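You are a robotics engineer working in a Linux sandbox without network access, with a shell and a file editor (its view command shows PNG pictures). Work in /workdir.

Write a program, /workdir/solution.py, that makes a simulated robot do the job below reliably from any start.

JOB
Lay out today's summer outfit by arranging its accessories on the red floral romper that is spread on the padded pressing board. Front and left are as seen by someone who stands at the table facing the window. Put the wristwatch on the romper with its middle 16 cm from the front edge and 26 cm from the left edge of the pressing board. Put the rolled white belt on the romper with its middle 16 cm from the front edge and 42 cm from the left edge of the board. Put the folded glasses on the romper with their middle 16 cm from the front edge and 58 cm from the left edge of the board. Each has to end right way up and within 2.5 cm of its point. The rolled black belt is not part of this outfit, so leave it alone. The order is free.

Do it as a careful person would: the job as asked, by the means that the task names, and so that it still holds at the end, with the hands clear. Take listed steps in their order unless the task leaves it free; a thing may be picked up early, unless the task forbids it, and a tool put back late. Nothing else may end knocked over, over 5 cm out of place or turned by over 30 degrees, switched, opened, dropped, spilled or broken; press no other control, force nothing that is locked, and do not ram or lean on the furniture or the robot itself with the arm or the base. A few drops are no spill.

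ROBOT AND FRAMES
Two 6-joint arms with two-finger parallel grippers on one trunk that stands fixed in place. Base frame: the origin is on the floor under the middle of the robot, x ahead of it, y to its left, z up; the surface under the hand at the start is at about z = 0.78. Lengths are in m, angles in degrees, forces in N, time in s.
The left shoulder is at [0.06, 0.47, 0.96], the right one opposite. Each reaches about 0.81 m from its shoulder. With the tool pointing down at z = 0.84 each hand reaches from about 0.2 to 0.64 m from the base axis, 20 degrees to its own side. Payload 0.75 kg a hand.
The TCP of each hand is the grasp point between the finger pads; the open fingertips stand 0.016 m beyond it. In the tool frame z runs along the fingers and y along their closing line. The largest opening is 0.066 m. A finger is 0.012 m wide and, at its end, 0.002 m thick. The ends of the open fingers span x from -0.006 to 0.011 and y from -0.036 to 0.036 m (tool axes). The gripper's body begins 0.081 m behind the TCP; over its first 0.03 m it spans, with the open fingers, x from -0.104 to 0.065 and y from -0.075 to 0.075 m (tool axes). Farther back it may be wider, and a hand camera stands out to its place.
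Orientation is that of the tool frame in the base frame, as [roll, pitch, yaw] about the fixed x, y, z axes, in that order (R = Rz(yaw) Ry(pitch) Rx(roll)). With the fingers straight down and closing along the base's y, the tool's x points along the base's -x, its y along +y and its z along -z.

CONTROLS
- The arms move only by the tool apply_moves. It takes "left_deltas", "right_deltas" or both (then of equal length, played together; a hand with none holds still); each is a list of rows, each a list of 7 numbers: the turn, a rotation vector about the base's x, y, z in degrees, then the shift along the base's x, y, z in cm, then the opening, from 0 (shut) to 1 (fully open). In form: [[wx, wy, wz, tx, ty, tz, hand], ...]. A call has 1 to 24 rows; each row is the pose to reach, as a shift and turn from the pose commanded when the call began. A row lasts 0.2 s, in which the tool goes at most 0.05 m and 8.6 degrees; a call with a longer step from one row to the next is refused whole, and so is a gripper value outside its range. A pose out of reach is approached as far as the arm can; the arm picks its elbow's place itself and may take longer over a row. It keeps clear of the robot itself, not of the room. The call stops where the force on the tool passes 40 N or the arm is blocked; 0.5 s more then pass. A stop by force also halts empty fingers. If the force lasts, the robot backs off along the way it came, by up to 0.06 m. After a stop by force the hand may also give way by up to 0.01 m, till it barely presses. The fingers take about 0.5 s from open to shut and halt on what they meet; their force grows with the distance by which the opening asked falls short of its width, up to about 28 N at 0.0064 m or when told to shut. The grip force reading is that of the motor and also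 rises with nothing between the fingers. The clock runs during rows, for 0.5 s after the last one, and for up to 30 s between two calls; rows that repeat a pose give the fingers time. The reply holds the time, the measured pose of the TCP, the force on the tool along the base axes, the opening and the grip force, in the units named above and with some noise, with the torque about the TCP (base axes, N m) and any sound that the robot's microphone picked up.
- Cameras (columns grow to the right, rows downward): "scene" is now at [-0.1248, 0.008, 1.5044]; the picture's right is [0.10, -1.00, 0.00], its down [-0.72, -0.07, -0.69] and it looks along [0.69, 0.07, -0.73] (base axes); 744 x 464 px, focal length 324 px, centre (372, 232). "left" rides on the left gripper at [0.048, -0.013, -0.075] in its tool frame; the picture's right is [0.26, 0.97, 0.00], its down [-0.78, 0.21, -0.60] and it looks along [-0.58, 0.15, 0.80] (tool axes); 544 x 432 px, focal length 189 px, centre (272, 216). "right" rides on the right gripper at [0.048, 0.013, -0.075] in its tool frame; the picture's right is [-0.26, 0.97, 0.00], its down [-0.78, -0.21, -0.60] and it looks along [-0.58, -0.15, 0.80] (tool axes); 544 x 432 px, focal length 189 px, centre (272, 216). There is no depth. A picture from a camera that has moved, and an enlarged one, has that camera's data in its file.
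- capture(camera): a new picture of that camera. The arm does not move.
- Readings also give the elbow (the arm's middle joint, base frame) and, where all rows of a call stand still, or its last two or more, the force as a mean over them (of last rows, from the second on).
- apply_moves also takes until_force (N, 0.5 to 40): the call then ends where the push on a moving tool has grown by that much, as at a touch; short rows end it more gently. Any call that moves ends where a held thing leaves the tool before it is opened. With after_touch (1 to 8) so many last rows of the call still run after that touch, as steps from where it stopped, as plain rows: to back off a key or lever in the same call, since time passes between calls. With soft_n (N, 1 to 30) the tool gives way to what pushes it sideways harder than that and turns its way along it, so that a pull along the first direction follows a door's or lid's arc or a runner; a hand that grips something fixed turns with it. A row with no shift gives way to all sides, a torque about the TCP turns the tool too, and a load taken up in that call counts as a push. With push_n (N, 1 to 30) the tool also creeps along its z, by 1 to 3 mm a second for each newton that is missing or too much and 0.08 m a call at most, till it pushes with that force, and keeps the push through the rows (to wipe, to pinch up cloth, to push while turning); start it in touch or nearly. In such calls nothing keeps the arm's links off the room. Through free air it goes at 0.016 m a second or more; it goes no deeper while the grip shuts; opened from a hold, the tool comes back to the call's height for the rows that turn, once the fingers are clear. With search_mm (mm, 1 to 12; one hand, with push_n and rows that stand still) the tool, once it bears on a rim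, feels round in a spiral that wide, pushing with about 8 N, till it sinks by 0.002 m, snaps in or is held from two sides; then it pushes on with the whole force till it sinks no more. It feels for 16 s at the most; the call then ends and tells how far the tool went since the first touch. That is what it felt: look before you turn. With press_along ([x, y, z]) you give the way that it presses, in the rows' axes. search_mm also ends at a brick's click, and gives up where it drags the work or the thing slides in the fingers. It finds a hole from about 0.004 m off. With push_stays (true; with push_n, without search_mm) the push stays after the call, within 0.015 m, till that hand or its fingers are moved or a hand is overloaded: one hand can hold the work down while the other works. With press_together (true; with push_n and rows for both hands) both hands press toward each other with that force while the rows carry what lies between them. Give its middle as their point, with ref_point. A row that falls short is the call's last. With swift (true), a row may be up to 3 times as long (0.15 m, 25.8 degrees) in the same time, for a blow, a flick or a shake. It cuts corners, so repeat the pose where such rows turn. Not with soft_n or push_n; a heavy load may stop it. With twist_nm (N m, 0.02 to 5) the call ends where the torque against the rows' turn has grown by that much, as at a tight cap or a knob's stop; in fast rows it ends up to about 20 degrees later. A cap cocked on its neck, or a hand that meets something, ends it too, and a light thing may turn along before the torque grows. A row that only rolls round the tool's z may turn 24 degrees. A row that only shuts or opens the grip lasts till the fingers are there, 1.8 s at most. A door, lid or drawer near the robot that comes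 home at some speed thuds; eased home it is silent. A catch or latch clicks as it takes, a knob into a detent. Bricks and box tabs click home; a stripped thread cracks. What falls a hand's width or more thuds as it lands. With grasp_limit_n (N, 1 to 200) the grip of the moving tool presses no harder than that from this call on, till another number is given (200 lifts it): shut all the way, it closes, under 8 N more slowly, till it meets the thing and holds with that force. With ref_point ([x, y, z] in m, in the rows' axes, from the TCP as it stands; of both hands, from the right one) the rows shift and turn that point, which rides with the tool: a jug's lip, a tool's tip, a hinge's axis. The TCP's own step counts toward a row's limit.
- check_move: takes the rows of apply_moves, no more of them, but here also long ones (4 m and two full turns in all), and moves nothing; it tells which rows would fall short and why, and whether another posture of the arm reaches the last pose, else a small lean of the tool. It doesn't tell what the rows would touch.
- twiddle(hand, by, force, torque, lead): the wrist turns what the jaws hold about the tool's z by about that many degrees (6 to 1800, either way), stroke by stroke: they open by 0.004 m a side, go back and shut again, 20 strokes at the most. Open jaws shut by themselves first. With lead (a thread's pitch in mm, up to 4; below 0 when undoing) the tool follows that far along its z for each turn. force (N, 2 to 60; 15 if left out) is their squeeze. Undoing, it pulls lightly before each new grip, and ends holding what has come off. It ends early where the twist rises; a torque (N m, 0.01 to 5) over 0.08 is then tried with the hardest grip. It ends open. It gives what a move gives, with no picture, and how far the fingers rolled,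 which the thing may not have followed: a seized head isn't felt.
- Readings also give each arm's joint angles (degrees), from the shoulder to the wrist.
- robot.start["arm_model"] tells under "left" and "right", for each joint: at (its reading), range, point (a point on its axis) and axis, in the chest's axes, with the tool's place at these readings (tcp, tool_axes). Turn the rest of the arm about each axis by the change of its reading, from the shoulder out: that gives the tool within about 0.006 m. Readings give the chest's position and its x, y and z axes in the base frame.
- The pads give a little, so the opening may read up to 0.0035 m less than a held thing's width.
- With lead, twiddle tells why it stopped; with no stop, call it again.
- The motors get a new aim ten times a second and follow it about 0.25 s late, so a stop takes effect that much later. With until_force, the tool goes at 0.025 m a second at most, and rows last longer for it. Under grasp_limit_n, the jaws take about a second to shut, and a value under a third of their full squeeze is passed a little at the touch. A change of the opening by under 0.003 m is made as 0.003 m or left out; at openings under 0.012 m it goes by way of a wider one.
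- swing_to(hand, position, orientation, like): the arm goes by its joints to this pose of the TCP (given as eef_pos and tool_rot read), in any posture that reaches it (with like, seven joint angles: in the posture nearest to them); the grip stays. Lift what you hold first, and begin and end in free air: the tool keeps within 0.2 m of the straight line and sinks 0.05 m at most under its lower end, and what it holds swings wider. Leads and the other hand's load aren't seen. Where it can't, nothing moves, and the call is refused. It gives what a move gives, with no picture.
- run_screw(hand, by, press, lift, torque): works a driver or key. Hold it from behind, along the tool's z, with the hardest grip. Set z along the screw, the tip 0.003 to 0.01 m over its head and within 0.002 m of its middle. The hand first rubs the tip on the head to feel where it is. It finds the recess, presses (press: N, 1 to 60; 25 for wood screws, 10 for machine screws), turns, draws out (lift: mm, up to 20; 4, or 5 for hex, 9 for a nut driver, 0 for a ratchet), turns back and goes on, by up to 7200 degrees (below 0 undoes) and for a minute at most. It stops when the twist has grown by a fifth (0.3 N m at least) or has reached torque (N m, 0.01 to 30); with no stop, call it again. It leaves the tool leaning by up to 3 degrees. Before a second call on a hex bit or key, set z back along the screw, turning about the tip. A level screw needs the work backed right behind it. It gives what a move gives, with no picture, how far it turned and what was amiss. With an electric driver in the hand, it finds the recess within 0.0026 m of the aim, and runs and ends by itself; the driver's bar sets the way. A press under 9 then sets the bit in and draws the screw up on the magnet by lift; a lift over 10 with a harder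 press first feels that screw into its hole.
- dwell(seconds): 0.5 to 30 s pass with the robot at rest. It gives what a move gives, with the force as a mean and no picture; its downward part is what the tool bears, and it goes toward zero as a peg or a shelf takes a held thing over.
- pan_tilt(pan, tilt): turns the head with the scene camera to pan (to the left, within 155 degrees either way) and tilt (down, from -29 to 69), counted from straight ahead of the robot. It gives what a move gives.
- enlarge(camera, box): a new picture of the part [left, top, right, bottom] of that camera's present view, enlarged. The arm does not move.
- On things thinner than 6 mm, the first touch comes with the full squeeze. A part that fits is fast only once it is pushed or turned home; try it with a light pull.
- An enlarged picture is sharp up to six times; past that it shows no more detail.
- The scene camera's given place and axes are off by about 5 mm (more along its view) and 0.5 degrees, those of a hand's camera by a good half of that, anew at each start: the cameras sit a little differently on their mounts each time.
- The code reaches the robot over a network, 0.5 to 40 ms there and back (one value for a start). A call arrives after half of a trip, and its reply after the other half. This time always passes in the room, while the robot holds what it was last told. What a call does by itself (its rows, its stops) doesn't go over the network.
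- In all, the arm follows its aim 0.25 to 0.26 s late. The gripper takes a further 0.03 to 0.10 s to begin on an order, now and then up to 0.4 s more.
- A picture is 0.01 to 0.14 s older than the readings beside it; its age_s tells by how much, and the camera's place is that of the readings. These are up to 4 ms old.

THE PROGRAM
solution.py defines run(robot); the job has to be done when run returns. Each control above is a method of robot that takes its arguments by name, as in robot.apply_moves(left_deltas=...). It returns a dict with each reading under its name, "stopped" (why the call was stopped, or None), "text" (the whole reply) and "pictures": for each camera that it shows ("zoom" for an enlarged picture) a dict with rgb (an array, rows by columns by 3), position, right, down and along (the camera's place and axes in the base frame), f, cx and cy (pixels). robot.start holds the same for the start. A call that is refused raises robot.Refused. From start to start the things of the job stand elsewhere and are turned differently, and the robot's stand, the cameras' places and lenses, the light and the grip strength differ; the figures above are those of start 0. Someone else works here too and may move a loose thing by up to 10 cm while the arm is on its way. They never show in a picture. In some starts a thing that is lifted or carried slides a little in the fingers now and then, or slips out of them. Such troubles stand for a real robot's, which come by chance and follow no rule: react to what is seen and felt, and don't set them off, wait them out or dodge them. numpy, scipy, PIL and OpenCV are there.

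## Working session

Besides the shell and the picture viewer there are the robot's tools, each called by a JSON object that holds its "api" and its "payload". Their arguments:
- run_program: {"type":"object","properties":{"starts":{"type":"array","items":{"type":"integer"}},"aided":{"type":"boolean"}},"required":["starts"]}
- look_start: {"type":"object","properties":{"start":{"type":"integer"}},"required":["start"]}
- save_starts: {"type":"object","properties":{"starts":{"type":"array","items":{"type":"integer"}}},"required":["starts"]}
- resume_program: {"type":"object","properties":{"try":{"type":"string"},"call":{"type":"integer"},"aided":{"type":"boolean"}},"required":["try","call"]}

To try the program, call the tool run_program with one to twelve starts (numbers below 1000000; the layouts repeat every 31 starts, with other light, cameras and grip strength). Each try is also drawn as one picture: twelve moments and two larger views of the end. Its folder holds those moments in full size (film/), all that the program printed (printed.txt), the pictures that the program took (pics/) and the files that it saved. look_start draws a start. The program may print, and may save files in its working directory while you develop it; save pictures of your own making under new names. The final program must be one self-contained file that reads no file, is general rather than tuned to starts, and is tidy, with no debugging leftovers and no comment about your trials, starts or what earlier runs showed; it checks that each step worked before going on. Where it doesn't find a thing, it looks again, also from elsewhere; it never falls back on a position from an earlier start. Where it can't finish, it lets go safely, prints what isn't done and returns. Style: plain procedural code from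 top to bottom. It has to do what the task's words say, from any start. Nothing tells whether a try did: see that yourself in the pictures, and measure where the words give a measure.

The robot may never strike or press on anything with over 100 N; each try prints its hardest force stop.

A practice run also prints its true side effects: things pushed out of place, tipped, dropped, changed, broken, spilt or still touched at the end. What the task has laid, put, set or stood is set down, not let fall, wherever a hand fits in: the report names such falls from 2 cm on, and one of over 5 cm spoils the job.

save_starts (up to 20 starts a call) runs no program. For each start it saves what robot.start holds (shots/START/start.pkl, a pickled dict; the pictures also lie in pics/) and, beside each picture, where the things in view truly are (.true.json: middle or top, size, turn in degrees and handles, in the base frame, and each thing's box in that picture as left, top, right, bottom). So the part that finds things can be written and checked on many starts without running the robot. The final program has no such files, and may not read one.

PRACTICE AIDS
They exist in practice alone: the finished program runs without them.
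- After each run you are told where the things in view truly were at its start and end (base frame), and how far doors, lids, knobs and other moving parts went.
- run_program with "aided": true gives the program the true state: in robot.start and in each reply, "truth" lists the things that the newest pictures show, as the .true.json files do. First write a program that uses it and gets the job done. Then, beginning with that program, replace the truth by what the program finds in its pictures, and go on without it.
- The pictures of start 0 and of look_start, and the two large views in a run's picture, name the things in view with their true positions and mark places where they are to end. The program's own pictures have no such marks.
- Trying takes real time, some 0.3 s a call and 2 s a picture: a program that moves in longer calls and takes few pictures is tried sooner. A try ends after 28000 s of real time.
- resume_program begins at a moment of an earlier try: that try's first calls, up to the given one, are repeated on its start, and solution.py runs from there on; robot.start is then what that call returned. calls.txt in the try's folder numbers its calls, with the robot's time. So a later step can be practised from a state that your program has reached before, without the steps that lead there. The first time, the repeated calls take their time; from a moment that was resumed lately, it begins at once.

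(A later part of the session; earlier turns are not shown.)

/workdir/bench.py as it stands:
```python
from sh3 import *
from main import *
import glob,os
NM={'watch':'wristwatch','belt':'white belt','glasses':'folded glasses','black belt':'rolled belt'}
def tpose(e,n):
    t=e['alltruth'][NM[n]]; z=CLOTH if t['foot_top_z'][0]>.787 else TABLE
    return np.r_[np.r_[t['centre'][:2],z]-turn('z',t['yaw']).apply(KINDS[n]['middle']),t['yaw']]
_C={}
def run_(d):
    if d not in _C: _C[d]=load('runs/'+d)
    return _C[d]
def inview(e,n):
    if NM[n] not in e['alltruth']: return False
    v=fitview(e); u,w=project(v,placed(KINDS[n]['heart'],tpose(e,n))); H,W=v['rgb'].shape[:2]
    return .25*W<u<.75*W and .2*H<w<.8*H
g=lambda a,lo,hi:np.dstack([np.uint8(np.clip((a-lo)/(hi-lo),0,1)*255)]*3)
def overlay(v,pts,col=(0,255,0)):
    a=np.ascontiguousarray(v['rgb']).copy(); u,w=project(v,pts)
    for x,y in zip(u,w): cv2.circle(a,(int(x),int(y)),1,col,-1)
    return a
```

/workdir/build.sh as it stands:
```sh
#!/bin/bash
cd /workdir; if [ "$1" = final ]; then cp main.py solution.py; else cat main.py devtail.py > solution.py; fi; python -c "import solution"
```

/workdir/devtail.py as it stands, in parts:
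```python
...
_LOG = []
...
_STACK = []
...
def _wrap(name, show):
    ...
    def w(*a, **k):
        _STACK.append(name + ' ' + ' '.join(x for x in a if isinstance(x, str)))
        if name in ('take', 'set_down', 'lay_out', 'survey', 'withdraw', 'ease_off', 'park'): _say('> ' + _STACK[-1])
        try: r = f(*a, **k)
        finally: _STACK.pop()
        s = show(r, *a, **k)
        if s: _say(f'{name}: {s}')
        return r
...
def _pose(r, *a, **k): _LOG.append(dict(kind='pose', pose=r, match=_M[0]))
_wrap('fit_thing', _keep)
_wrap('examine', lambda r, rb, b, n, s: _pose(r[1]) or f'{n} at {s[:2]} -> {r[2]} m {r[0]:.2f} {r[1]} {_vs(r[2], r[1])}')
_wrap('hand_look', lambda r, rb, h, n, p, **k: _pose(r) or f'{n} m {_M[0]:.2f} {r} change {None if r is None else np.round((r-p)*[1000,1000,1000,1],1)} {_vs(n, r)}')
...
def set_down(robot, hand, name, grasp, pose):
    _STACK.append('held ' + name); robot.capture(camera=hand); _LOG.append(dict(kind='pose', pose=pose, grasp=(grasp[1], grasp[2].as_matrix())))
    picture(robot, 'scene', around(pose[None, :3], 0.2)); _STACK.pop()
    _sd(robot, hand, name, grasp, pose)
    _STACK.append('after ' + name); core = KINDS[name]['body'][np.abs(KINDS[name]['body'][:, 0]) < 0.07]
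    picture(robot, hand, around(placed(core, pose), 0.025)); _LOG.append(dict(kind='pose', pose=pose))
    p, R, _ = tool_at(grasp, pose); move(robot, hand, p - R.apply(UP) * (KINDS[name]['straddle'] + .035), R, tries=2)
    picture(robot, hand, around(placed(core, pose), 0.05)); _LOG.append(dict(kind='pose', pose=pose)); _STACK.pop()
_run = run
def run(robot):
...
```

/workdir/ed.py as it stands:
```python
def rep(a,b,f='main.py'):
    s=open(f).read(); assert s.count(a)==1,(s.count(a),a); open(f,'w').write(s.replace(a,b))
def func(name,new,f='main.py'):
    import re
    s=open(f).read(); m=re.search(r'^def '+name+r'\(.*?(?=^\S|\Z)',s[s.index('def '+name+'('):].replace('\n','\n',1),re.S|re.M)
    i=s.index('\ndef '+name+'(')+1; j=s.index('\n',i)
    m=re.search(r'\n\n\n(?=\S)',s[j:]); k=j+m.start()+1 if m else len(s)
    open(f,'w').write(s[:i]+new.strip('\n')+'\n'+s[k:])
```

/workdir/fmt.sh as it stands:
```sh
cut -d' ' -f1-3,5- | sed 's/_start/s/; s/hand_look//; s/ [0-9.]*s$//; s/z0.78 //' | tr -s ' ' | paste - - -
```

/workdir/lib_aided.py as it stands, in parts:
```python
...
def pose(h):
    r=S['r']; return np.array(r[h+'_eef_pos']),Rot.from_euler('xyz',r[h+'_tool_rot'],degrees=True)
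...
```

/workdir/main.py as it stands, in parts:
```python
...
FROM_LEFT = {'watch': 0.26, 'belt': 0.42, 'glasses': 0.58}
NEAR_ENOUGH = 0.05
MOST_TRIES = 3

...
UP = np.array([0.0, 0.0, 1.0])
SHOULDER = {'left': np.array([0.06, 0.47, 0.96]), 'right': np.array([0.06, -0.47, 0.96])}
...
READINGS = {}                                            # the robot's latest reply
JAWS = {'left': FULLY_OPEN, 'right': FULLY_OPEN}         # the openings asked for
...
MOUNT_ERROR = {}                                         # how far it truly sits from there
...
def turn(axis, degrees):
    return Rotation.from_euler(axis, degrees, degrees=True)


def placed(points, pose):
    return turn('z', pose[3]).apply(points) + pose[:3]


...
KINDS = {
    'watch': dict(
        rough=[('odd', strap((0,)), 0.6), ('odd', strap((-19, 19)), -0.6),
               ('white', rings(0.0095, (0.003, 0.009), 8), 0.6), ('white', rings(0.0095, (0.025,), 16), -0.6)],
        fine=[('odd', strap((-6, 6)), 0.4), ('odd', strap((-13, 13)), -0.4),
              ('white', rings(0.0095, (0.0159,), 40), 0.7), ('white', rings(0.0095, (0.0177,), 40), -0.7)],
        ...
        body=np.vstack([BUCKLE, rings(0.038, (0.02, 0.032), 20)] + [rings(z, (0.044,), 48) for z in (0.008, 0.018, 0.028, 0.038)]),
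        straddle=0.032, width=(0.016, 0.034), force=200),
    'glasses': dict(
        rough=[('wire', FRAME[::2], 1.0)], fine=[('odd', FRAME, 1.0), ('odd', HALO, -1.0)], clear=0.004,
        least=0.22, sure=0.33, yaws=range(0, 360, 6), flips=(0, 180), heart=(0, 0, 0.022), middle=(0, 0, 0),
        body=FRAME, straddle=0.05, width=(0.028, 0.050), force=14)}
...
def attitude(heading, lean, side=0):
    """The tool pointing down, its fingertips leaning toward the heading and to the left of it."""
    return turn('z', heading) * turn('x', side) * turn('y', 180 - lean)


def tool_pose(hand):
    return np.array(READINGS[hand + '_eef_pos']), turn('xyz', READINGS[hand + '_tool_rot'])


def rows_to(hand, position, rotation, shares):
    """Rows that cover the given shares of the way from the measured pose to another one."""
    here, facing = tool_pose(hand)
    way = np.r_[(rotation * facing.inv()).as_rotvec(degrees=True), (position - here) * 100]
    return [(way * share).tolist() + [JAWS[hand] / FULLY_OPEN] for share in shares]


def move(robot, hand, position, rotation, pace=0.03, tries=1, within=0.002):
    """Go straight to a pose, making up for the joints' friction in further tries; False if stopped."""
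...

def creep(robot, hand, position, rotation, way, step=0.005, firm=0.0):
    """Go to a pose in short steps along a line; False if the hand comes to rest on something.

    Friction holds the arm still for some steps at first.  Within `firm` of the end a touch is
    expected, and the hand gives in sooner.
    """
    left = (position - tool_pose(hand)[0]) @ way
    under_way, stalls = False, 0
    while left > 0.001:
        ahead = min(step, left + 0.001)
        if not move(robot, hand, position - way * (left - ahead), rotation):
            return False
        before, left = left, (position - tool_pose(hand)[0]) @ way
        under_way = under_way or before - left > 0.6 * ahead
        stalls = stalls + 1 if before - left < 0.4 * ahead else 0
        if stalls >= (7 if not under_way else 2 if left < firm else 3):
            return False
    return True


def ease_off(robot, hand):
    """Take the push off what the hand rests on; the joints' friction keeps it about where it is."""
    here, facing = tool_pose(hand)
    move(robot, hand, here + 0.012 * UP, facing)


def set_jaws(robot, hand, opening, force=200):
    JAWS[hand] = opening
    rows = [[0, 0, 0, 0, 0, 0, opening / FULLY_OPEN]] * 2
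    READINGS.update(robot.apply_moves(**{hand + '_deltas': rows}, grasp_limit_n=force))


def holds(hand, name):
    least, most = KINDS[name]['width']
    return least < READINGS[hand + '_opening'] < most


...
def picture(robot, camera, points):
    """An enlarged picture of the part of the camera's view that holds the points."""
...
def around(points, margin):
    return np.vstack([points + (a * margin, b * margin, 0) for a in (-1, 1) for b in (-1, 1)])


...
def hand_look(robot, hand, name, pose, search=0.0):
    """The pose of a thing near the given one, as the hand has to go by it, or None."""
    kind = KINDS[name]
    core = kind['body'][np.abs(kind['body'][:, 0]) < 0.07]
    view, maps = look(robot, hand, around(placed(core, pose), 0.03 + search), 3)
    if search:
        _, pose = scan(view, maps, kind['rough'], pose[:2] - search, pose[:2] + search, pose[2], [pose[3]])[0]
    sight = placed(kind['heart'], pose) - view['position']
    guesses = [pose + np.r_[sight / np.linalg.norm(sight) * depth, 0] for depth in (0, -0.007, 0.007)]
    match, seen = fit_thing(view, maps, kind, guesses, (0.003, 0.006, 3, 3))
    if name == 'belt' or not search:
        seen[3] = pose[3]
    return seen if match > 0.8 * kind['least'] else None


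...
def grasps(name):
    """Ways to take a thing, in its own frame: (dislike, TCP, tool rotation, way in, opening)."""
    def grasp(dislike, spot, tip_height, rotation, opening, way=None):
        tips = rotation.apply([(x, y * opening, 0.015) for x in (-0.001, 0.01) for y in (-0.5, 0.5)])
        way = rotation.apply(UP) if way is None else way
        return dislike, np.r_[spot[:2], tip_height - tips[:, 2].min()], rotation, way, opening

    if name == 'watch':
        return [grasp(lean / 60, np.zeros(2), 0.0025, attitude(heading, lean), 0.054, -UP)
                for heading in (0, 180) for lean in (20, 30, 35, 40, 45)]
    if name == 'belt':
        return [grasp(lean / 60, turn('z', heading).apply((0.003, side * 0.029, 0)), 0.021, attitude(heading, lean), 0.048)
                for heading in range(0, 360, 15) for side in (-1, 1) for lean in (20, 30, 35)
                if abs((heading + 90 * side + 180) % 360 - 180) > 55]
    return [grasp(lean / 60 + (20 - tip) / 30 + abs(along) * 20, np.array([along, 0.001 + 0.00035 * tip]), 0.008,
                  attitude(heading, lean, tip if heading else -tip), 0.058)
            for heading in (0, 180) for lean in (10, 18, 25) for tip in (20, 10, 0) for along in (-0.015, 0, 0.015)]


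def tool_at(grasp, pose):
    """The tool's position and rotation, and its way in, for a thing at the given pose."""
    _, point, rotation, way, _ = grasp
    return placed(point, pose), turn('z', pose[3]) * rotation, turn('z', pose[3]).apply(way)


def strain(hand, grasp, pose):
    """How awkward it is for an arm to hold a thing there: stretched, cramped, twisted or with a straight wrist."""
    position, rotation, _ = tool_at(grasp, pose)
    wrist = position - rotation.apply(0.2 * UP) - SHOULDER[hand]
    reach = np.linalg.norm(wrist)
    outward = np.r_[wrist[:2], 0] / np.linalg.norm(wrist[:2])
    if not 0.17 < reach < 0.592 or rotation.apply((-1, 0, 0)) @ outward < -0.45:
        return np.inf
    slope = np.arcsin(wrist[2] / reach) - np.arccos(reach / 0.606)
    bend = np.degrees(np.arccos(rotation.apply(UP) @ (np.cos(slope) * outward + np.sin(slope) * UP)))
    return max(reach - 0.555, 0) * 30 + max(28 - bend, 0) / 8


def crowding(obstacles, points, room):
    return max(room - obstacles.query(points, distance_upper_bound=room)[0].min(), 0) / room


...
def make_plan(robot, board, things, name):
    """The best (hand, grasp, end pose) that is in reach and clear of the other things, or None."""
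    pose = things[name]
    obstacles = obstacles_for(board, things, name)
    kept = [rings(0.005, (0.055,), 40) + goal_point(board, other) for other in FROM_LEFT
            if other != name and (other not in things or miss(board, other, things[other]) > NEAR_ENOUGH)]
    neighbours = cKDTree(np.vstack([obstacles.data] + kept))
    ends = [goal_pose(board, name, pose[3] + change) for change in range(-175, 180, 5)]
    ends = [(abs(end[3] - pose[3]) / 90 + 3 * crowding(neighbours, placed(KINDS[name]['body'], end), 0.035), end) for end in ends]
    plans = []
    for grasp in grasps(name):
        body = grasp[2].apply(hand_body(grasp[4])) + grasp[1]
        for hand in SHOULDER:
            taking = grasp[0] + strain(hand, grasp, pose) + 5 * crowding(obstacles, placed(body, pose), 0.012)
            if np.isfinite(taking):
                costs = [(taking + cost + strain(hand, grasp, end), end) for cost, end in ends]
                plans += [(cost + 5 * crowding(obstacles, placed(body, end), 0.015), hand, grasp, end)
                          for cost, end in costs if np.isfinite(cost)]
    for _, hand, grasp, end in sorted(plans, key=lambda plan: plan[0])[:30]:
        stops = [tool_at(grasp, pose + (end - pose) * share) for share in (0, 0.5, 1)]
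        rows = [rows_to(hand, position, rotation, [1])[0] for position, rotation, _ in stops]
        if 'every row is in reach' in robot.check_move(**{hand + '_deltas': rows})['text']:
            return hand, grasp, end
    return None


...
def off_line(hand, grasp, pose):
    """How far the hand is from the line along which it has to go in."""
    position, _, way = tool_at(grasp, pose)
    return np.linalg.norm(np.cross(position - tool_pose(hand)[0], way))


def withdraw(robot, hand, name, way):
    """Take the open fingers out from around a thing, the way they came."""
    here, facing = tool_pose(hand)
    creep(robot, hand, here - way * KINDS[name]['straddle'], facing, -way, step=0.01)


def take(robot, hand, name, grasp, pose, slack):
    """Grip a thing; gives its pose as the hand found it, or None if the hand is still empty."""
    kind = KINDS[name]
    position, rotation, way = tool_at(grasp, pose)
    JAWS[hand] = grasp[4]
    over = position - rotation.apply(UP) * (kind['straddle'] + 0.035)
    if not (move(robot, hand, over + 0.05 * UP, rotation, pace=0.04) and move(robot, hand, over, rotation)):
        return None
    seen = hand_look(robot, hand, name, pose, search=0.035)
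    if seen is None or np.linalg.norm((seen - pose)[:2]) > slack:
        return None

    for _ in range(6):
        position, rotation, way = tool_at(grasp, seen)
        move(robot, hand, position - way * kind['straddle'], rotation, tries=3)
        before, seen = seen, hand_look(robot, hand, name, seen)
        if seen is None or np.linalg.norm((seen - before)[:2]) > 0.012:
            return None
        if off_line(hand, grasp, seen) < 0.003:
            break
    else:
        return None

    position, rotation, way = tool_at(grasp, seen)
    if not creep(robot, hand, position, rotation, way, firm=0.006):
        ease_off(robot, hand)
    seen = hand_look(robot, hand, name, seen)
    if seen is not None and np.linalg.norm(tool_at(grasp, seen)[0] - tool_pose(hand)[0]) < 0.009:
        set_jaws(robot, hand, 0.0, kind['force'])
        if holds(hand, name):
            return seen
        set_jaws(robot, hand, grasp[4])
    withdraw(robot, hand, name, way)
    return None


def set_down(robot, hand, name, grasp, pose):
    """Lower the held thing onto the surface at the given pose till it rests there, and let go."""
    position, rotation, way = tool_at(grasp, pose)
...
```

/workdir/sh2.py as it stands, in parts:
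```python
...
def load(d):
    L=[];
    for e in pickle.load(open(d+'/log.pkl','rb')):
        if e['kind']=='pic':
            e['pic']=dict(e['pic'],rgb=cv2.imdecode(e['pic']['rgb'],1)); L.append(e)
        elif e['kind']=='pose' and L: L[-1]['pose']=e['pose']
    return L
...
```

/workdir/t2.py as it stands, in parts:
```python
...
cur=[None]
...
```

View /workdir/pics/a.png

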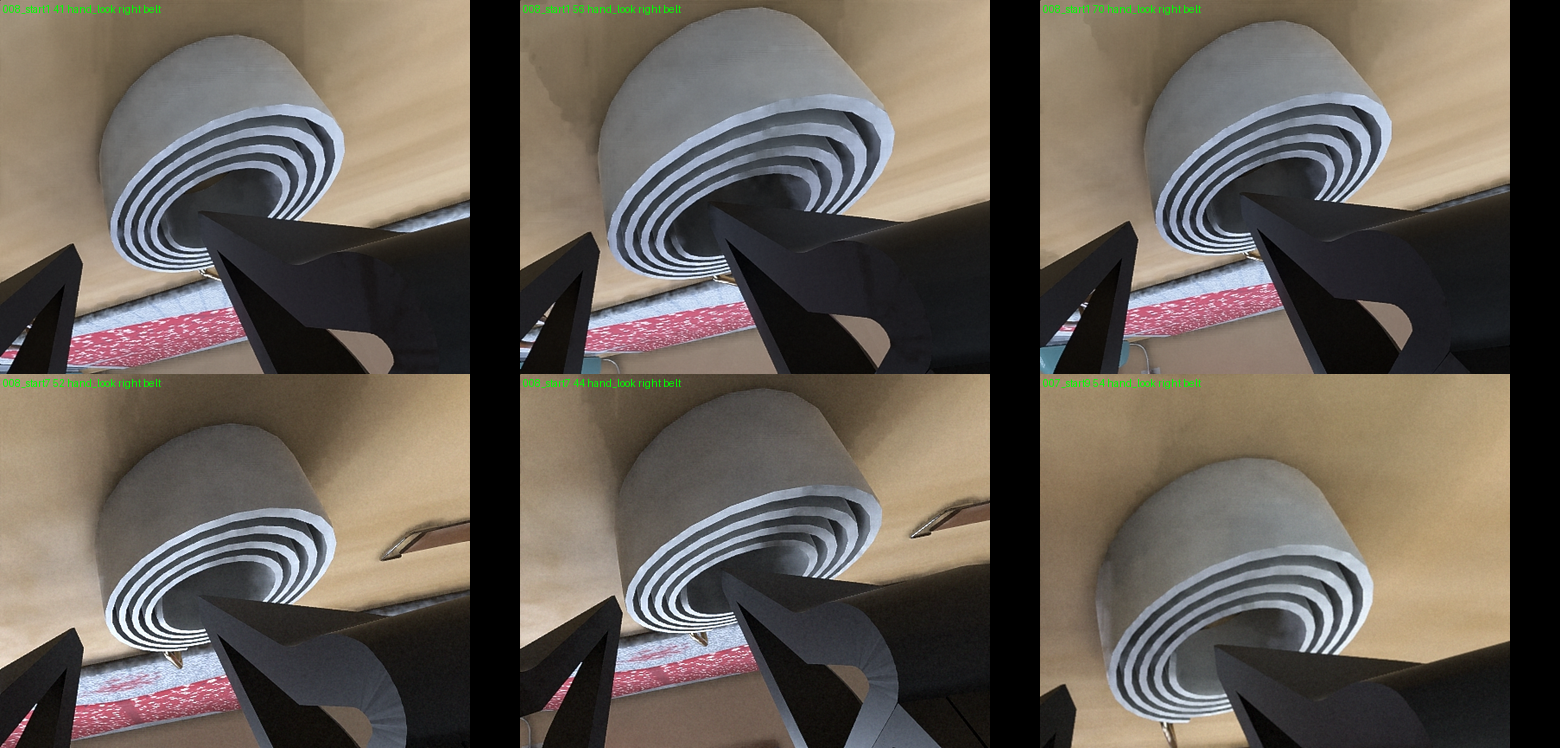

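```bash
cd /workdir && cat > t4.py <<'EOF'
from t2 import *
for d in "007_start9 008_start9 008_start8 008_start7 008_start1".split():
    L=run_(d)
    for i,e in enumerate(L):
        if e['tag'].startswith('hand_look') and e['tag'].endswith('belt') and not (L[i+1]['tag']==e['tag']):
            cur[0]=e; p=tpose(e,'belt'); q=P.hand_look(None,e['c'],'belt',p,search=.03)
            if q is None: continue
            o,R=tool_pose(e['c']); op=e['r'][e['c']+'_opening']
            out=[]
            for s in(-1,1):
                t=turn('z',-q[3]).apply(R.apply([(-.0006,s*op/2,.0142),(.0095,s*op/2,.0142)])+o-q[:3])*1000-(0,0,38); out.append(t)
            out.sort(key=lambda t:np.hypot(*t[0,:2]))
            print(d,i,e['c'],'z',R.apply(UP).round(2)*10,'inner',out[0].round(0).tolist(),'outer r',np.hypot(*out[1][:,:2].T),'F',e['r'][e['c']+'_ft_force'][2],'tilt',e['alltruth']['white belt']['tilt'])
EOF
python t4.py; for d in 007_start9 008_start9 008_start8 008_start7 008_start1; do awk '/take right belt|take left belt/{f=1} f&&/creep: /&&!c{printf "%s | ",$0;c=1} f&&/cmd \[0. 0. 0.\]/&&!w{match($0,/ o [0-9.]+/); printf "%s",substr($0,RSTART,RLENGTH);w=1} f&&/^take:/{print " ",$2; f=0;c=0;w=0}' runs/$d/log.txt; done; python - <<'EOF'
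import json
print([t for t in json.load(open('/workdir/shots/1/pics/000_scene.true.json')) if 'belt' in str(t)][:1] if 1 else 0)
EOF
```

```text
007_start9 54 right z [ 4.9  2.4 -8.3] inner [[-4.0, -11.0, 9.0], [-11.0, -15.0, 3.0]] outer r [56.2 58.1] F -9.9 tilt 1
007_start9 72 right z [ 5.5  1.7 -8.2] inner [[13.0, -1.0, -9.0], [5.0, -3.0, -14.0]] outer r [53.9 52.5] F 6.5 tilt 1
007_start9 85 right z [ 5.4  1.8 -8.2] inner [[-2.0, -9.0, 7.0], [-10.0, -11.0, 1.0]] outer r [56.5 57.7] F 10.9 tilt 1
007_start9 100 right z [ 5.5  1.9 -8.1] inner [[13.0, -1.0, -8.0], [5.0, -3.0, -14.0]] outer r [54.  52.7] F 6.2 tilt 1
007_start9 113 right z [ 5.3  2.3 -8.2] inner [[6.0, -5.0, -0.0], [-2.0, -8.0, -6.0]] outer r [55.2 55.2] F 8.6 tilt 1
007_start9 126 right z [ 5.2  2.2 -8.2] inner [[6.0, -4.0, -0.0], [-2.0, -7.0, -6.0]] outer r [54.7 54.7] F 10.4 tilt 1
008_start9 40 right z [ 5.6  1.6 -8.1] inner [[12.0, -2.0, -8.0], [4.0, -4.0, -14.0]] outer r [54.2 53.1] F 5.4 tilt 1
008_start9 47 right z [ 5.6  1.2 -8.2] inner [[13.0, -1.0, -8.0], [5.0, -3.0, -14.0]] outer r [53.5 52.2] F 5.6 tilt 1
008_start9 54 right z [ 5.7  0.8 -8.2] inner [[13.0, -3.0, -9.0], [5.0, -5.0, -14.0]] outer r [54.9 53.7] F 11.7 tilt 1
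008_start8 53 right z [ 5.8 -0.  -8.2] inner [[5.0, -2.0, -3.0], [-3.0, -2.0, -9.0]] outer r [51.7 51.4] F 13.4 tilt 1
008_start8 68 right z [ 5.7 -0.  -8.2] inner [[5.0, -1.0, -3.0], [-3.0, -1.0, -9.0]] outer r [49.8 49.7] F 3.9 tilt 1
008_start8 83 right z [ 5.7  0.1 -8.2] inner [[5.0, -4.0, -3.0], [-3.0, -4.0, -9.0]] outer r [52.9 52.7] F 9.8 tilt 1
008_start7 44 right z [ 5.7  0.9 -8.2] inner [[13.0, -1.0, -7.0], [5.0, -3.0, -13.0]] outer r [53.6 52.3] F 9.8 tilt 1
008_start7 52 right z [ 5.7  0.8 -8.2] inner [[-2.0, -7.0, 8.0], [-10.0, -9.0, 2.0]] outer r [55.4 56.5] F 13.1 tilt 1
008_start1 41 right z [ 5.7  0.1 -8.2] inner [[-2.0, -8.0, 6.0], [-10.0, -8.0, 1.0]] outer r [57.2 58. ] F 13.2 tilt 1
008_start1 56 right z [ 5.8 -0.  -8.2] inner [[11.0, -6.0, -9.0], [3.0, -6.0, -15.0]] outer r [55.2 54.1] F 5.4 tilt 1
008_start1 70 right z [ 5.8  0.3 -8.2] inner [[4.0, -8.0, -1.0], [-4.0, -8.0, -6.0]] outer r [55.8 55.7] F 9.7 tilt 1
creep: False left [ 14.9   7.2 -21.1] |   FAILED
creep: True left [-0.6 -1.8 -0.9] |   FAILED
creep: False left [  5.8  -1.4 -17. ] |   FAILED
creep: True left [-1.5 -2.5 -0.8] |   FAILED
creep: False left [ 0.8 -2.7 -9. ] |   FAILED
creep: False left [-0.3 -3.3 -8.5] |   FAILED
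creep: True left [-1.4 -3.  -1.1] |  o 0.0379  FAILED
creep: True left [-1.2 -1.8 -1. ] |  o 0.0379  FAILED
creep: True left [-1.5 -1.8 -0.9] |  o 0.0377  FAILED
creep: False left [-0.8 -4.1 -6.8] |   FAILED
creep: False left [-1.4 -4.6 -6.7] |   FAILED
creep: False left [-1.7 -4.6 -6.8] |   FAILED
  FAILED
creep: True left [-2.  -2.2 -2.7] |   FAILED
creep: False left [  6.1  -3.9 -16.9] |   FAILED
creep: False left [  4.3  -4.1 -15.2] |   FAILED
creep: True left [-0.3  1.4  1.1] |  o 0.0356  FAILED
creep: True left [-1.9 -2.8 -1.7] |  o 0.033  ok
[]
```

```bash
cd /workdir
cat > e5.py <<'EOF'
from ed import *
rep("NEAR_ENOUGH = 0.05\nMOST_TRIES = 3","NEAR_ENOUGH = 0.016\nMOST_TRIES = 4")
rep("straddle=0.032, width=(0.016, 0.034), force=200","straddle=0.026, width=(0.022, 0.043), force=200")
rep("least=0.22, sure=0.33,","least=0.38, sure=0.5,")
rep("return seen if match > 0.8 * kind['least'] else None","return seen if match > 0.85 * kind['least'] else None")
func('creep','''
def creep(robot, hand, position, rotation, way, step=0.005, firm=0.0):
    """Go to a pose in short steps along a line; False if the hand comes to rest on something.

    A touch shows as steps that fall short, or as an upward force beyond the joints' drag.  Friction
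    holds the arm still for some steps at first.  Within `firm` of the end the hand gives in sooner.
    """
    left = (position - tool_pose(hand)[0]) @ way
    drags, stalls = [], 0
    while left > 0.001:
        ahead = min(step, left + 0.001)
        if not move(robot, hand, position - way * (left - ahead), rotation):
            return False
        before, left = left, (position - tool_pose(hand)[0]) @ way
        stalls = stalls + 1 if before - left < 0.4 * ahead else 0
        force = READINGS[hand + '_ft_force'][2]
        if way[2] < 0 and force > np.median(drags or 16) + (4 if stalls else 8):
            return False
        if before - left > 0.6 * ahead:
            drags.append(force)
        if stalls >= (8 if not drags else 2 if left < firm else 3):
            return False
    return True
''')
rep("""        return [grasp(lean / 60, turn('z', heading).apply((0.003, side * 0.029, 0)), 0.021, attitude(heading, lean), 0.048)
                for heading in range(0, 360, 15) for side in (-1, 1) for lean in (20, 30, 35)
""","""        return [grasp(lean / 30, turn('z', heading).apply((0.0085 - 0.00018 * lean, side * 0.0285, 0)), 0.026,
                      attitude(heading, lean), 0.054, attitude(heading, lean + 6).apply(UP))
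                for heading in range(0, 360, 15) for side in (-1, 1) for lean in (20, 25, 30)
""")
func('withdraw','''
def withdraw(robot, hand, name):
    """Draw the open fingers up from around a thing, in the plane of their pads."""
    here, facing = tool_pose(hand)
    closing = facing.apply((0, 1, 0))
    way = np.cross(closing, np.cross(UP, closing))
    way /= np.linalg.norm(way)
    creep(robot, hand, here + way * KINDS[name]['straddle'], facing, way, step=0.01)
''')
func('take','''
def take(robot, hand, name, grasp, pose, slack):
    """Grip a thing; gives its pose as the hand found it, or None if the hand is still empty."""
    kind = KINDS[name]
    position, rotation, way = tool_at(grasp, pose)
    JAWS[hand] = grasp[4]
    over = position - rotation.apply(UP) * (kind['straddle'] + 0.035)
    if not (move(robot, hand, over + 0.05 * UP, rotation, pace=0.04) and move(robot, hand, over, rotation)):
        return None
    seen = hand_look(robot, hand, name, pose, search=0.035)
    if seen is None or np.linalg.norm((seen - pose)[:2]) > slack:
        return None

    for near_enough in (0.0025, 0.003, 0.0035, 0.004, 0.005):
        position, rotation, way = tool_at(grasp, seen)
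        move(robot, hand, position - way * kind['straddle'], rotation, tries=3)
        before, seen = seen, hand_look(robot, hand, name, seen)
        if seen is None or np.linalg.norm((seen - before)[:2]) > 0.012:
            return None
        if off_line(hand, grasp, seen) < near_enough:
            break
    else:
        return None

    position, rotation, way = tool_at(grasp, seen)
    if not creep(robot, hand, position, rotation, way, firm=0.006):
        ease_off(robot, hand)
    last = hand_look(robot, hand, name, seen)
    if last is not None:
        seen = last
    if np.linalg.norm(tool_at(grasp, seen)[0] - tool_pose(hand)[0]) < 0.009:
        set_jaws(robot, hand, 0.0, kind['force'])
        if holds(hand, name):
            return seen
        set_jaws(robot, hand, grasp[4])
    withdraw(robot, hand, name)
    return None
''')
rep("""    position, rotation, way = tool_at(grasp, pose)
    if READINGS[hand + '_opening'] > 0.003:""","""    position, rotation, _ = tool_at(grasp, pose)
    if READINGS[hand + '_opening'] > 0.003:""")
rep("        withdraw(robot, hand, name, way)\n\n\ndef lay_out","        withdraw(robot, hand, name)\n\n\ndef lay_out")
rep("""    for _, hand, grasp, end in sorted(plans, key=lambda plan: plan[0])[:30]:
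        stops = [tool_at(grasp, pose + (end - pose) * share) for share in (0, 0.5, 1)]
        rows = [rows_to(hand, position, rotation, [1])[0] for position, rotation, _ in stops]
        if 'every row is in reach' in robot.check_move(**{hand + '_deltas': rows})['text']:
            return hand, grasp, end
    return None
""","""    for margin in (0.012, 0):
        for _, hand, grasp, end in sorted(plans, key=lambda plan: plan[0])[:40]:
            stops = [tool_at(grasp, stop) for stop in (pose - (margin, 0, margin, 0), (pose + end) / 2, end)]
            rows = [rows_to(hand, position, rotation, [1])[0] for position, rotation, _ in stops]
            if 'every row is in reach' in robot.check_move(**{hand + '_deltas': rows})['text']:
                return hand, grasp, end
    return None
""")
rep("""                costs = [(taking + cost + strain(hand, grasp, end), end) for cost, end in ends]
                plans += [(cost + 5 * crowding(obstacles, placed(body, end), 0.015), hand, grasp, end)
                          for cost, end in costs if np.isfinite(cost)]
""","""                costs = [(taking + cost + strain(hand, grasp, end), end) for cost, end in ends]
                ways = [(cost + 5 * crowding(obstacles, placed(body, end), 0.015), hand, grasp, end)
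                        for cost, end in costs if np.isfinite(cost)]
                plans += sorted(ways, key=lambda plan: plan[0])[:2]
""")
rep("""    _STACK.append('held ' + name); robot.capture(camera=hand); _LOG.append(dict(kind='pose', pose=pose, grasp=(grasp[1], grasp[2].as_matrix())))
    picture(robot, 'scene', around(pose[None, :3], 0.2)); _STACK.pop()
""","",'devtail.py')
rep("""    p, R, _ = tool_at(grasp, pose); move(robot, hand, p - R.apply(UP) * (KINDS[name]['straddle'] + .035), R, tries=2)
    picture(robot, hand, around(placed(core, pose), 0.05)); _LOG.append(dict(kind='pose', pose=pose)); _STACK.pop()
""","    _STACK.pop()\n",'devtail.py')
rep("_wrap('fit_thing', _keep)","_wrap('fit_thing', _keep)\n_wrap('calibrate_hand', lambda r, rb, h: f'{MOUNT_ERROR.get(h)}')",'devtail.py')
EOF
python e5.py && ./build.sh && cat > t5.py <<'EOF'
from main import *
import time
np.set_printoptions(precision=3,suppress=True)
class Rb:
    def check_move(s,**k): return {'text':'every row is in reach'}
READINGS.update({h+'_eef_pos':[.3,0,1] for h in SHOULDER}); READINGS.update({h+'_tool_rot':[180,0,180] for h in SHOULDER})
for by in(-.07,-.12):
  board=np.array([.465,by,.78,0])
  th={'watch':np.array([.33,.13,.78,90]),'belt':np.array([.32,-.15,.78,0]),'glasses':np.array([.33,-.31,.78,0]),'black belt':np.array([.33,-.4,.78,0])}
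  for n in FROM_LEFT:
    t=time.time(); h,g,e=make_plan(Rb(),board,th,n); z=g[2].apply(UP)
    print(n,h,g[1],'lean',round(np.degrees(np.arccos(-z[2]))),'head',round(np.degrees(np.arctan2(z[1],z[0]))),'turn',e[3]-th[n][3],strain(h,g,th[n]),round(strain(h,g,e),2),round(time.time()-t,1)); th[n]=e
EOF
python t5.py
```

```text
watch left [0.   0.   0.02] lean 40 head 180 turn 45.0 0.0 0.01 0.0
belt right [ 0.003 -0.029  0.044] lean 30 head 0 turn 15.0 0.0 0.63 0.3
glasses right [0.    0.008 0.035] lean 32 head -36 turn 10.0 0.0 0.02 0.2
watch left [0.   0.   0.02] lean 45 head 180 turn 40.0 0.0 0.54 0.0
belt right [ 0.003 -0.029  0.044] lean 30 head 0 turn 0.0 0.0 0.0 0.3
glasses right [0.    0.008 0.034] lean 27 head -46 turn 10.0 0.0 0.0 0.2
```

{"api": "run_program", "payload": {"starts": [9,8,7,0,3,4], "aided": true}}

```text
start 9: the program ran to its end; ended at 157 s after 166 calls; force stops 0; side effects: none; picture: runs/009_start9/film.png
truly, at the start (base frame, m): white belt middle [0.302, -0.082, 0.799], turned 0.0 degrees; red floral romper middle [0.765, -0.074, 0.793], its own corners [[0.477, -0.44, 0.793], [1.052, -0.439, 0.793], [1.005, 0.283, 0.793], [0.526, 0.283, 0.793]], 100% lying open; folded glasses middle [0.36, -0.219, 0.801], turned 0.0 degrees; wristwatch middle [0.281, 0.151, 0.785], turned 90.0 degrees; rolled belt middle [0.35, -0.4, 0.799], turned 0.0 degrees
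truly, at the end (base frame, m): white belt middle [0.627, -0.072, 0.812], turned -17.0 degrees; red floral romper middle [0.765, -0.074, 0.793], its own corners [[0.476, -0.437, 0.793], [1.052, -0.44, 0.793], [1.005, 0.283, 0.793], [0.526, 0.283, 0.793]], 100% lying open; folded glasses middle [0.628, -0.231, 0.814], turned 7.0 degrees; wristwatch middle [0.614, 0.1, 0.799], turned 130.0 degrees; rolled belt middle [0.35, -0.4, 0.799], turned 0.0 degrees; left hasp middle [0.444, -0.79, 0.873], turned to 100.0 degrees (shut 0.0, open 100.0)
truly, parts that move: left hasp turns from 0 (shut) to 100 (open) degrees: 100 at the start, 100 to 100 on the way, 100 at the end; iron heat dial turns from 0 (shut) to 270 (open) degrees: 0 at the start, 0 to 0 on the way, 0 at the end
takes 4 failed 1 ['survey: watch miss 15 belt miss 5 glasses miss 5 missing []']

start 8: the program ran to its end; ended at 191 s after 195 calls; force stops 0; side effects: none; picture: runs/009_start8/film.png
truly, at the start (base frame, m): white belt middle [0.353, -0.171, 0.799], turned 0.0 degrees; red floral romper middle [0.765, -0.074, 0.793], its own corners [[0.477, -0.44, 0.793], [1.052, -0.439, 0.793], [1.005, 0.283, 0.793], [0.526, 0.283, 0.793]], 100% lying open; folded glasses middle [0.314, -0.283, 0.801], turned 0.0 degrees; wristwatch middle [0.339, 0.205, 0.785], turned 90.0 degrees; rolled belt middle [0.35, -0.4, 0.799], turned 0.0 degrees
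truly, at the end (base frame, m): white belt middle [0.472, -0.121, 0.812], turned -25.0 degrees; red floral romper middle [0.763, -0.075, 0.793], its own corners [[0.477, -0.439, 0.793], [1.053, -0.438, 0.793], [1.0, 0.281, 0.793], [0.523, 0.279, 0.793]], 100% lying open; folded glasses middle [0.621, -0.235, 0.814], turned 11.0 degrees; wristwatch middle [0.619, 0.083, 0.799], turned 129.0 degrees; rolled belt middle [0.35, -0.4, 0.799], turned 0.0 degrees; left hasp middle [0.444, -0.79, 0.873], turned to 100.0 degrees (shut 0.0, open 100.0)
truly, parts that move: left hasp turns from 0 (shut) to 100 (open) degrees: 100 at the start, 100 to 100 on the way, 100 at the end; left table drawer slides from 0 (shut) to 340 (open) mm: 0 at the start, 0 to 0 on the way, 0 at the end; iron heat dial turns from 0 (shut) to 270 (open) degrees: 0 at the start, 0 to 0 on the way, 0 at the end
Not done: the belt was not found lying right way up.
takes 5 failed 1 ["survey: watch miss 11 glasses miss 9 missing ['belt']"]

start 7: the program ran to its end; ended at 131 s after 142 calls; force stops 0; side effects: none; picture: runs/009_start7/film.png
truly, at the start (base frame, m): white belt middle [0.355, -0.14, 0.799], turned 0.0 degrees; red floral romper middle [0.765, -0.124, 0.793], its own corners [[0.477, -0.49, 0.793], [1.052, -0.489, 0.793], [1.005, 0.233, 0.793], [0.526, 0.233, 0.793]], 100% lying open; folded glasses middle [0.297, -0.321, 0.801], turned 0.0 degrees; wristwatch middle [0.375, 0.199, 0.785], turned 90.0 degrees; rolled belt middle [0.35, -0.45, 0.799], turned 0.0 degrees
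truly, at the end (base frame, m): white belt middle [0.627, -0.122, 0.812], turned 6.0 degrees; red floral romper middle [0.765, -0.124, 0.793], its own corners [[0.477, -0.487, 0.793], [1.052, -0.49, 0.793], [1.005, 0.233, 0.793], [0.526, 0.232, 0.793]], 100% lying open; folded glasses middle [0.632, -0.279, 0.814], turned 0.0 degrees; wristwatch middle [0.629, 0.038, 0.799], turned 129.0 degrees; rolled belt middle [0.35, -0.45, 0.799], turned 0.0 degrees; left hasp middle [0.444, -0.84, 0.873], turned to 100.0 degrees (shut 0.0, open 100.0); left table drawer middle [0.43, 0.65, 0.664], slid to 0.0 (shut 0.0, open 0.34)
truly, parts that move: left hasp turns from 0 (shut) to 100 (open) degrees: 100 at the start, 100 to 100 on the way, 100 at the end; left table drawer slides from 0 (shut) to 340 (open) mm: 0 at the start, 0 to 0 on the way, 0 at the end; iron heat dial turns from 0 (shut) to 270 (open) degrees: 0 at the start, 0 to 0 on the way, 0 at the end
takes 3 failed 0 ['survey: watch miss 3 belt miss 3 glasses miss 3 missing []']

start 0: the program ran to its end; ended at 148 s after 155 calls; force stops 1, the hardest at 40 N; side effects: none; picture: runs/009_start0/film.png
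truly, at the start (base frame, m): white belt middle [0.361, -0.18, 0.799], turned 0.0 degrees; red floral romper middle [0.765, -0.074, 0.793], its own corners [[0.477, -0.44, 0.793], [1.052, -0.439, 0.793], [1.005, 0.283, 0.793], [0.526, 0.283, 0.793]], 100% lying open; folded glasses middle [0.313, -0.315, 0.801], turned 0.0 degrees; wristwatch middle [0.355, 0.116, 0.785], turned 90.0 degrees; rolled belt middle [0.35, -0.4, 0.799], turned 0.0 degrees
truly, at the end (base frame, m): white belt middle [0.621, -0.071, 0.812], turned 12.0 degrees; red floral romper middle [0.765, -0.074, 0.793], its own corners [[0.477, -0.439, 0.793], [1.052, -0.44, 0.793], [1.005, 0.283, 0.793], [0.526, 0.283, 0.793]], 100% lying open; folded glasses middle [0.622, -0.229, 0.814], turned 7.0 degrees; wristwatch middle [0.636, 0.08, 0.799], turned 138.0 degrees; rolled belt middle [0.35, -0.4, 0.799], turned 0.0 degrees; left hasp middle [0.444, -0.79, 0.873], turned to 100.0 degrees (shut 0.0, open 100.0)
truly, parts that move: left hasp turns from 0 (shut) to 100 (open) degrees: 100 at the start, 100 to 100 on the way, 100 at the end; left table drawer slides from 0 (shut) to 340 (open) mm: 0 at the start, 0 to 0 on the way, 0 at the end; iron heat dial turns from 0 (shut) to 270 (open) degrees: 0 at the start, 0 to 0 on the way, 0 at the end
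takes 4 failed 1 ['survey: watch miss 12 belt miss 7 glasses miss 5 missing []']

start 3: the program ran to its end; ended at 161 s after 169 calls; force stops 0; side effects: none; picture: runs/009_start3/film.png
truly, at the start (base frame, m): white belt middle [0.329, -0.135, 0.799], turned 0.0 degrees; red floral romper middle [0.765, -0.074, 0.793], its own corners [[0.477, -0.44, 0.793], [1.052, -0.439, 0.793], [1.005, 0.283, 0.793], [0.526, 0.283, 0.793]], 100% lying open; folded glasses middle [0.352, -0.318, 0.801], turned 0.0 degrees; wristwatch middle [0.327, 0.14, 0.785], turned 90.0 degrees; rolled belt middle [0.35, -0.4, 0.799], turned 0.0 degrees; iron heat dial middle [0.745, -0.585, 0.865], turned to 0.0 degrees (shut 0.0, open 270.0); iron middle [0.73, -0.585, 0.862], turned 0.0 degrees
truly, at the end (base frame, m): white belt middle [0.63, -0.073, 0.812], turned 18.0 degrees; red floral romper middle [0.764, -0.075, 0.793], its own corners [[0.477, -0.44, 0.793], [1.052, -0.439, 0.793], [1.002, 0.282, 0.793], [0.525, 0.281, 0.793]], 100% lying open; folded glasses middle [0.623, -0.233, 0.814], turned 56.0 degrees; wristwatch middle [0.631, 0.101, 0.799], turned 142.0 degrees; rolled belt middle [0.35, -0.4, 0.799], turned 0.0 degrees; left hasp middle [0.444, -0.79, 0.873], turned to 100.0 degrees (shut 0.0, open 100.0)
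truly, parts that move: iron heat dial turns from 0 (shut) to 270 (open) degrees: 0 at the start, 0 to 0 on the way, 0 at the end; left hasp turns from 0 (shut) to 100 (open) degrees: 100 at the start, 100 to 100 on the way, 100 at the end; left table drawer slides from 0 (shut) to 340 (open) mm: 0 at the start, 0 to 0 on the way, 0 at the end; middle table drawer slides from 0 (shut) to 340 (open) mm: 0 at the start, 0 to 0 on the way, 0 at the end
takes 4 failed 1 ['survey: watch miss 11 belt miss 5 glasses miss 5 missing []']

start 4: the program ran to its end; ended at 150 s after 171 calls; force stops 0; side effects: none; picture: runs/009_start4/film.png
truly, at the start (base frame, m): white belt middle [0.3, -0.131, 0.799], turned 0.0 degrees; red floral romper middle [0.765, -0.074, 0.793], its own corners [[0.477, -0.44, 0.793], [1.052, -0.439, 0.793], [1.005, 0.283, 0.793], [0.526, 0.283, 0.793]], 100% lying open; folded glasses middle [0.374, -0.288, 0.801], turned 0.0 degrees; wristwatch middle [0.324, 0.127, 0.785], turned 90.0 degrees; rolled belt middle [0.35, -0.4, 0.799], turned 0.0 degrees
truly, at the end (base frame, m): white belt middle [0.622, -0.07, 0.812], turned -5.0 degrees; red floral romper middle [0.765, -0.074, 0.793], its own corners [[0.477, -0.439, 0.793], [1.052, -0.439, 0.793], [1.004, 0.282, 0.793], [0.526, 0.283, 0.793]], 100% lying open; folded glasses middle [0.624, -0.229, 0.814], turned 17.0 degrees; wristwatch middle [0.627, 0.094, 0.799], turned 129.0 degrees; rolled belt middle [0.35, -0.4, 0.799], turned 0.0 degrees; left hasp middle [0.444, -0.79, 0.873], turned to 100.0 degrees (shut 0.0, open 100.0)
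truly, parts that move: left hasp turns from 0 (shut) to 100 (open) degrees: 100 at the start, 100 to 100 on the way, 100 at the end; left table drawer slides from 0 (shut) to 340 (open) mm: 0 at the start, 0 to 0 on the way, 0 at the end; iron heat dial turns from 0 (shut) to 270 (open) degrees: 0 at the start, 0 to 0 on the way, 0 at the end
takes 3 failed 0 ['survey: watch miss 3 belt miss 6 glasses miss 2 missing []']
```

```bash
cd /workdir; cat > brief.sh <<'EOF'
grep -v '^    #\|^examine\|^> \|^carrying\|^calib' runs/$1/log.txt | cut -c1-${2:-170}
EOF
bash brief.sh 009_start8; grep -n "stopped\|force\|left the\|sound\|heard" runs/009_start*/log.txt | cut -c1-330
```

```text
find_board: [ 0.4684 -0.0764  0.78   -0.4209] {'left': array([0.0002, 0.0004, 0.0037]), 'right': array([-0.0003, -0.0044,  0.0049]), 'scene': array([ 0.0021, -0.0001, -0.
survey: watch miss 310 belt miss 291 glasses miss 317 missing []
make_plan: watch left point [0.     0.     0.0202] z [-0.7071  0.     -0.7071] az -90 turn 40 strain 0.00 0.20 clear 57 49
hand_look: watch m 0.55 [ 0.3397  0.1903  0.7814 90.2188] change [-2.2 -8.4  1.4  0.5] vs true [  0.7 -14.7   2.4] yaw 0 tilt 1.0
hand_look: watch m 0.72 [ 0.341   0.1899  0.7785 90.2188] change [ 1.3 -0.4 -2.9  0. ] vs true [  2.  -15.1  -0.5] yaw 0 tilt 1.0
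creep: False left [ 0.1 -0.2 -6.1]
hand_look: watch m 0.56 [ 0.3424  0.1912  0.7796 90.2188] change [1.4 1.3 1.1 0. ] vs true [  3.4 -13.8   0.6] yaw 0 tilt 1.0
take: ok width 0.0331 off [ 3.8  1.2 -4.1]
creep: False left [ -2.    1.1 -15.5]
creep: True left [-1.9 -0.4 -3.2]
survey: watch miss 11 belt miss 291 glasses miss 317 missing []
make_plan: belt right point [ 0.0031 -0.0285  0.044 ] z [ 0.5    0.    -0.866] az -0 turn 15 strain 0.00 0.58 clear 37 89
hand_look: belt m 1.13 [ 0.3294 -0.1421  0.7746 -0.2958] change [-5.8 33.6 -5.4  0. ] vs true [ -2.  -10.2  -4.4] yaw 4 tilt 1.0
take: FAILED
survey: watch miss 11 belt miss 280 glasses miss 317 missing []
make_plan: belt right point [ 0.0104 -0.0267  0.044 ] z [ 0.483   0.1294 -0.866 ] az 10 turn 5 strain 0.00 0.66 clear 80 86
hand_look: belt m 1.21 [ 0.3272 -0.0998  0.7746 -5.316 ] change [-3.9  8.5 -5.4  0. ] vs true [-2.4  2.3 -4.4] yaw -0 tilt 1.0
hand_look: belt m 1.14 [ 0.3286 -0.1014  0.7747 -5.316 ] change [ 1.4 -1.5  0.1  0. ] vs true [-1.  -0.2 -4.3] yaw 1 tilt 1.0
hand_look: belt m 1.15 [ 0.3285 -0.101   0.7749 -5.316 ] change [-0.1  0.4  0.2  0. ] vs true [-1.1  0.2 -4.1] yaw 1 tilt 1.0
creep: True left [-1.1 -1.2 -1. ]
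hand_look: belt m 1.14 [ 0.334  -0.1003  0.7746 -5.316 ] change [ 5.5  0.7 -0.3  0. ] vs true [-0.6 -1.1 -4.4] yaw -1 tilt 1.0
take: ok width 0.0364 off [ 2.6 -2.  -2.4]
survey: watch miss 11 belt miss 251 glasses miss 317 missing []
make_plan: belt right point [ 0.0169 -0.0231  0.044 ] z [ 0.433  0.25  -0.866] az 8 turn 10 strain 0.00 0.73 clear 73 84
hand_look: belt m 1.30 [  0.3612  -0.1088   0.7751 338.2602] change [-2.6  8.5 -4.9  0. ] vs true [-1.   2.  -3.9] yaw 1 tilt 1.0
hand_look: belt m 1.21 [  0.362   -0.111    0.7747 338.2602] change [ 0.9 -2.1 -0.4  0. ] vs true [-0.1 -0.1 -4.3] yaw 1 tilt 1.0
creep: True left [-2.2 -1.5 -1.4]
hand_look: belt m 1.21 [  0.3696  -0.1101   0.7745 338.2602] change [ 7.5  0.9 -0.2  0. ] vs true [ 0.4 -2.2 -4.5] yaw -1 tilt 1.0
take: ok width 0.0338 off [ 3.2 -2.5 -2.8]
survey: watch miss 11 glasses miss 317 missing ['belt']
make_plan: glasses right point [0.     0.008  0.0347] z [ 0.4226 -0.31   -0.8517] az 8 turn 10 strain 0.00 0.00 clear 43 75
hand_look: glasses m 0.53 [ 0.3082 -0.2829  0.771  -1.067 ] change [-6.7  7.6 -9.  -0.3] vs true [-5.8  0.1 -9. ] yaw -1 tilt 0.0
hand_look: glasses m 0.39 [ 0.307  -0.2851  0.7725 -1.067 ] change [-1.2 -2.2  1.5  0. ] vs true [-7.  -2.1 -7.5] yaw -1 tilt 0.0
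hand_look: glasses m 0.41 [ 0.3073 -0.2849  0.7734 -1.067 ] change [0.2 0.2 0.9 0. ] vs true [-6.7 -1.9 -6.6] yaw -1 tilt 0.0
creep: True left [-0.4  0.1  0.2]
hand_look: glasses m 0.35 [ 0.3087 -0.2871  0.7745 -1.067 ] change [ 1.5 -2.2  1.1  0. ] vs true [-5.3 -4.1 -5.5] yaw -1 tilt 0.0
take: ok width 0.04 off [ 0.7 -1.1  2.6]
creep: False left [ -2.   -0.4 -21.5]
creep: True left [-0.6  0.7 -0.1]
survey: watch miss 11 glasses miss 9 missing ['belt']
runs/009_start0/log.txt:140:    #88 t84 r cmd [0. 0. 0.] got [0.9 0.7 0.6] at [0.3441, -0.2001, 0.8232] F[0.0, 0.8, -0.2] o 0.0325 j6 31.6 stopped in row 1 (right hand): the force on the tool passed its limit at 40 N (the readings are from after the stop); the commanded pose is now the measured one 
runs/009_start8/log.txt:151:    #96 t93 r cmd [278.2  30.6  -1.2] got [4.3 1.1 3.4] at [0.348, -0.1248, 0.8592] F[-0.5, -0.5, 0.2] o 0.0 j6 36.2 stopped in row 1 (right hand): the held thing left the tool; the commanded pose is now the measured one 
runs/009_start8/log.txt:194:    #122 t120 r cmd [250.3  46.7   2. ] got [115.4  26.2  19.4] at [0.4922, -0.1119, 0.8719] F[-2.6, -2.8, -0.1] o 0.0 j6 35.8 stopped in row 6 (right hand): the held thing left the tool; the commanded pose is now the measured one 
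```

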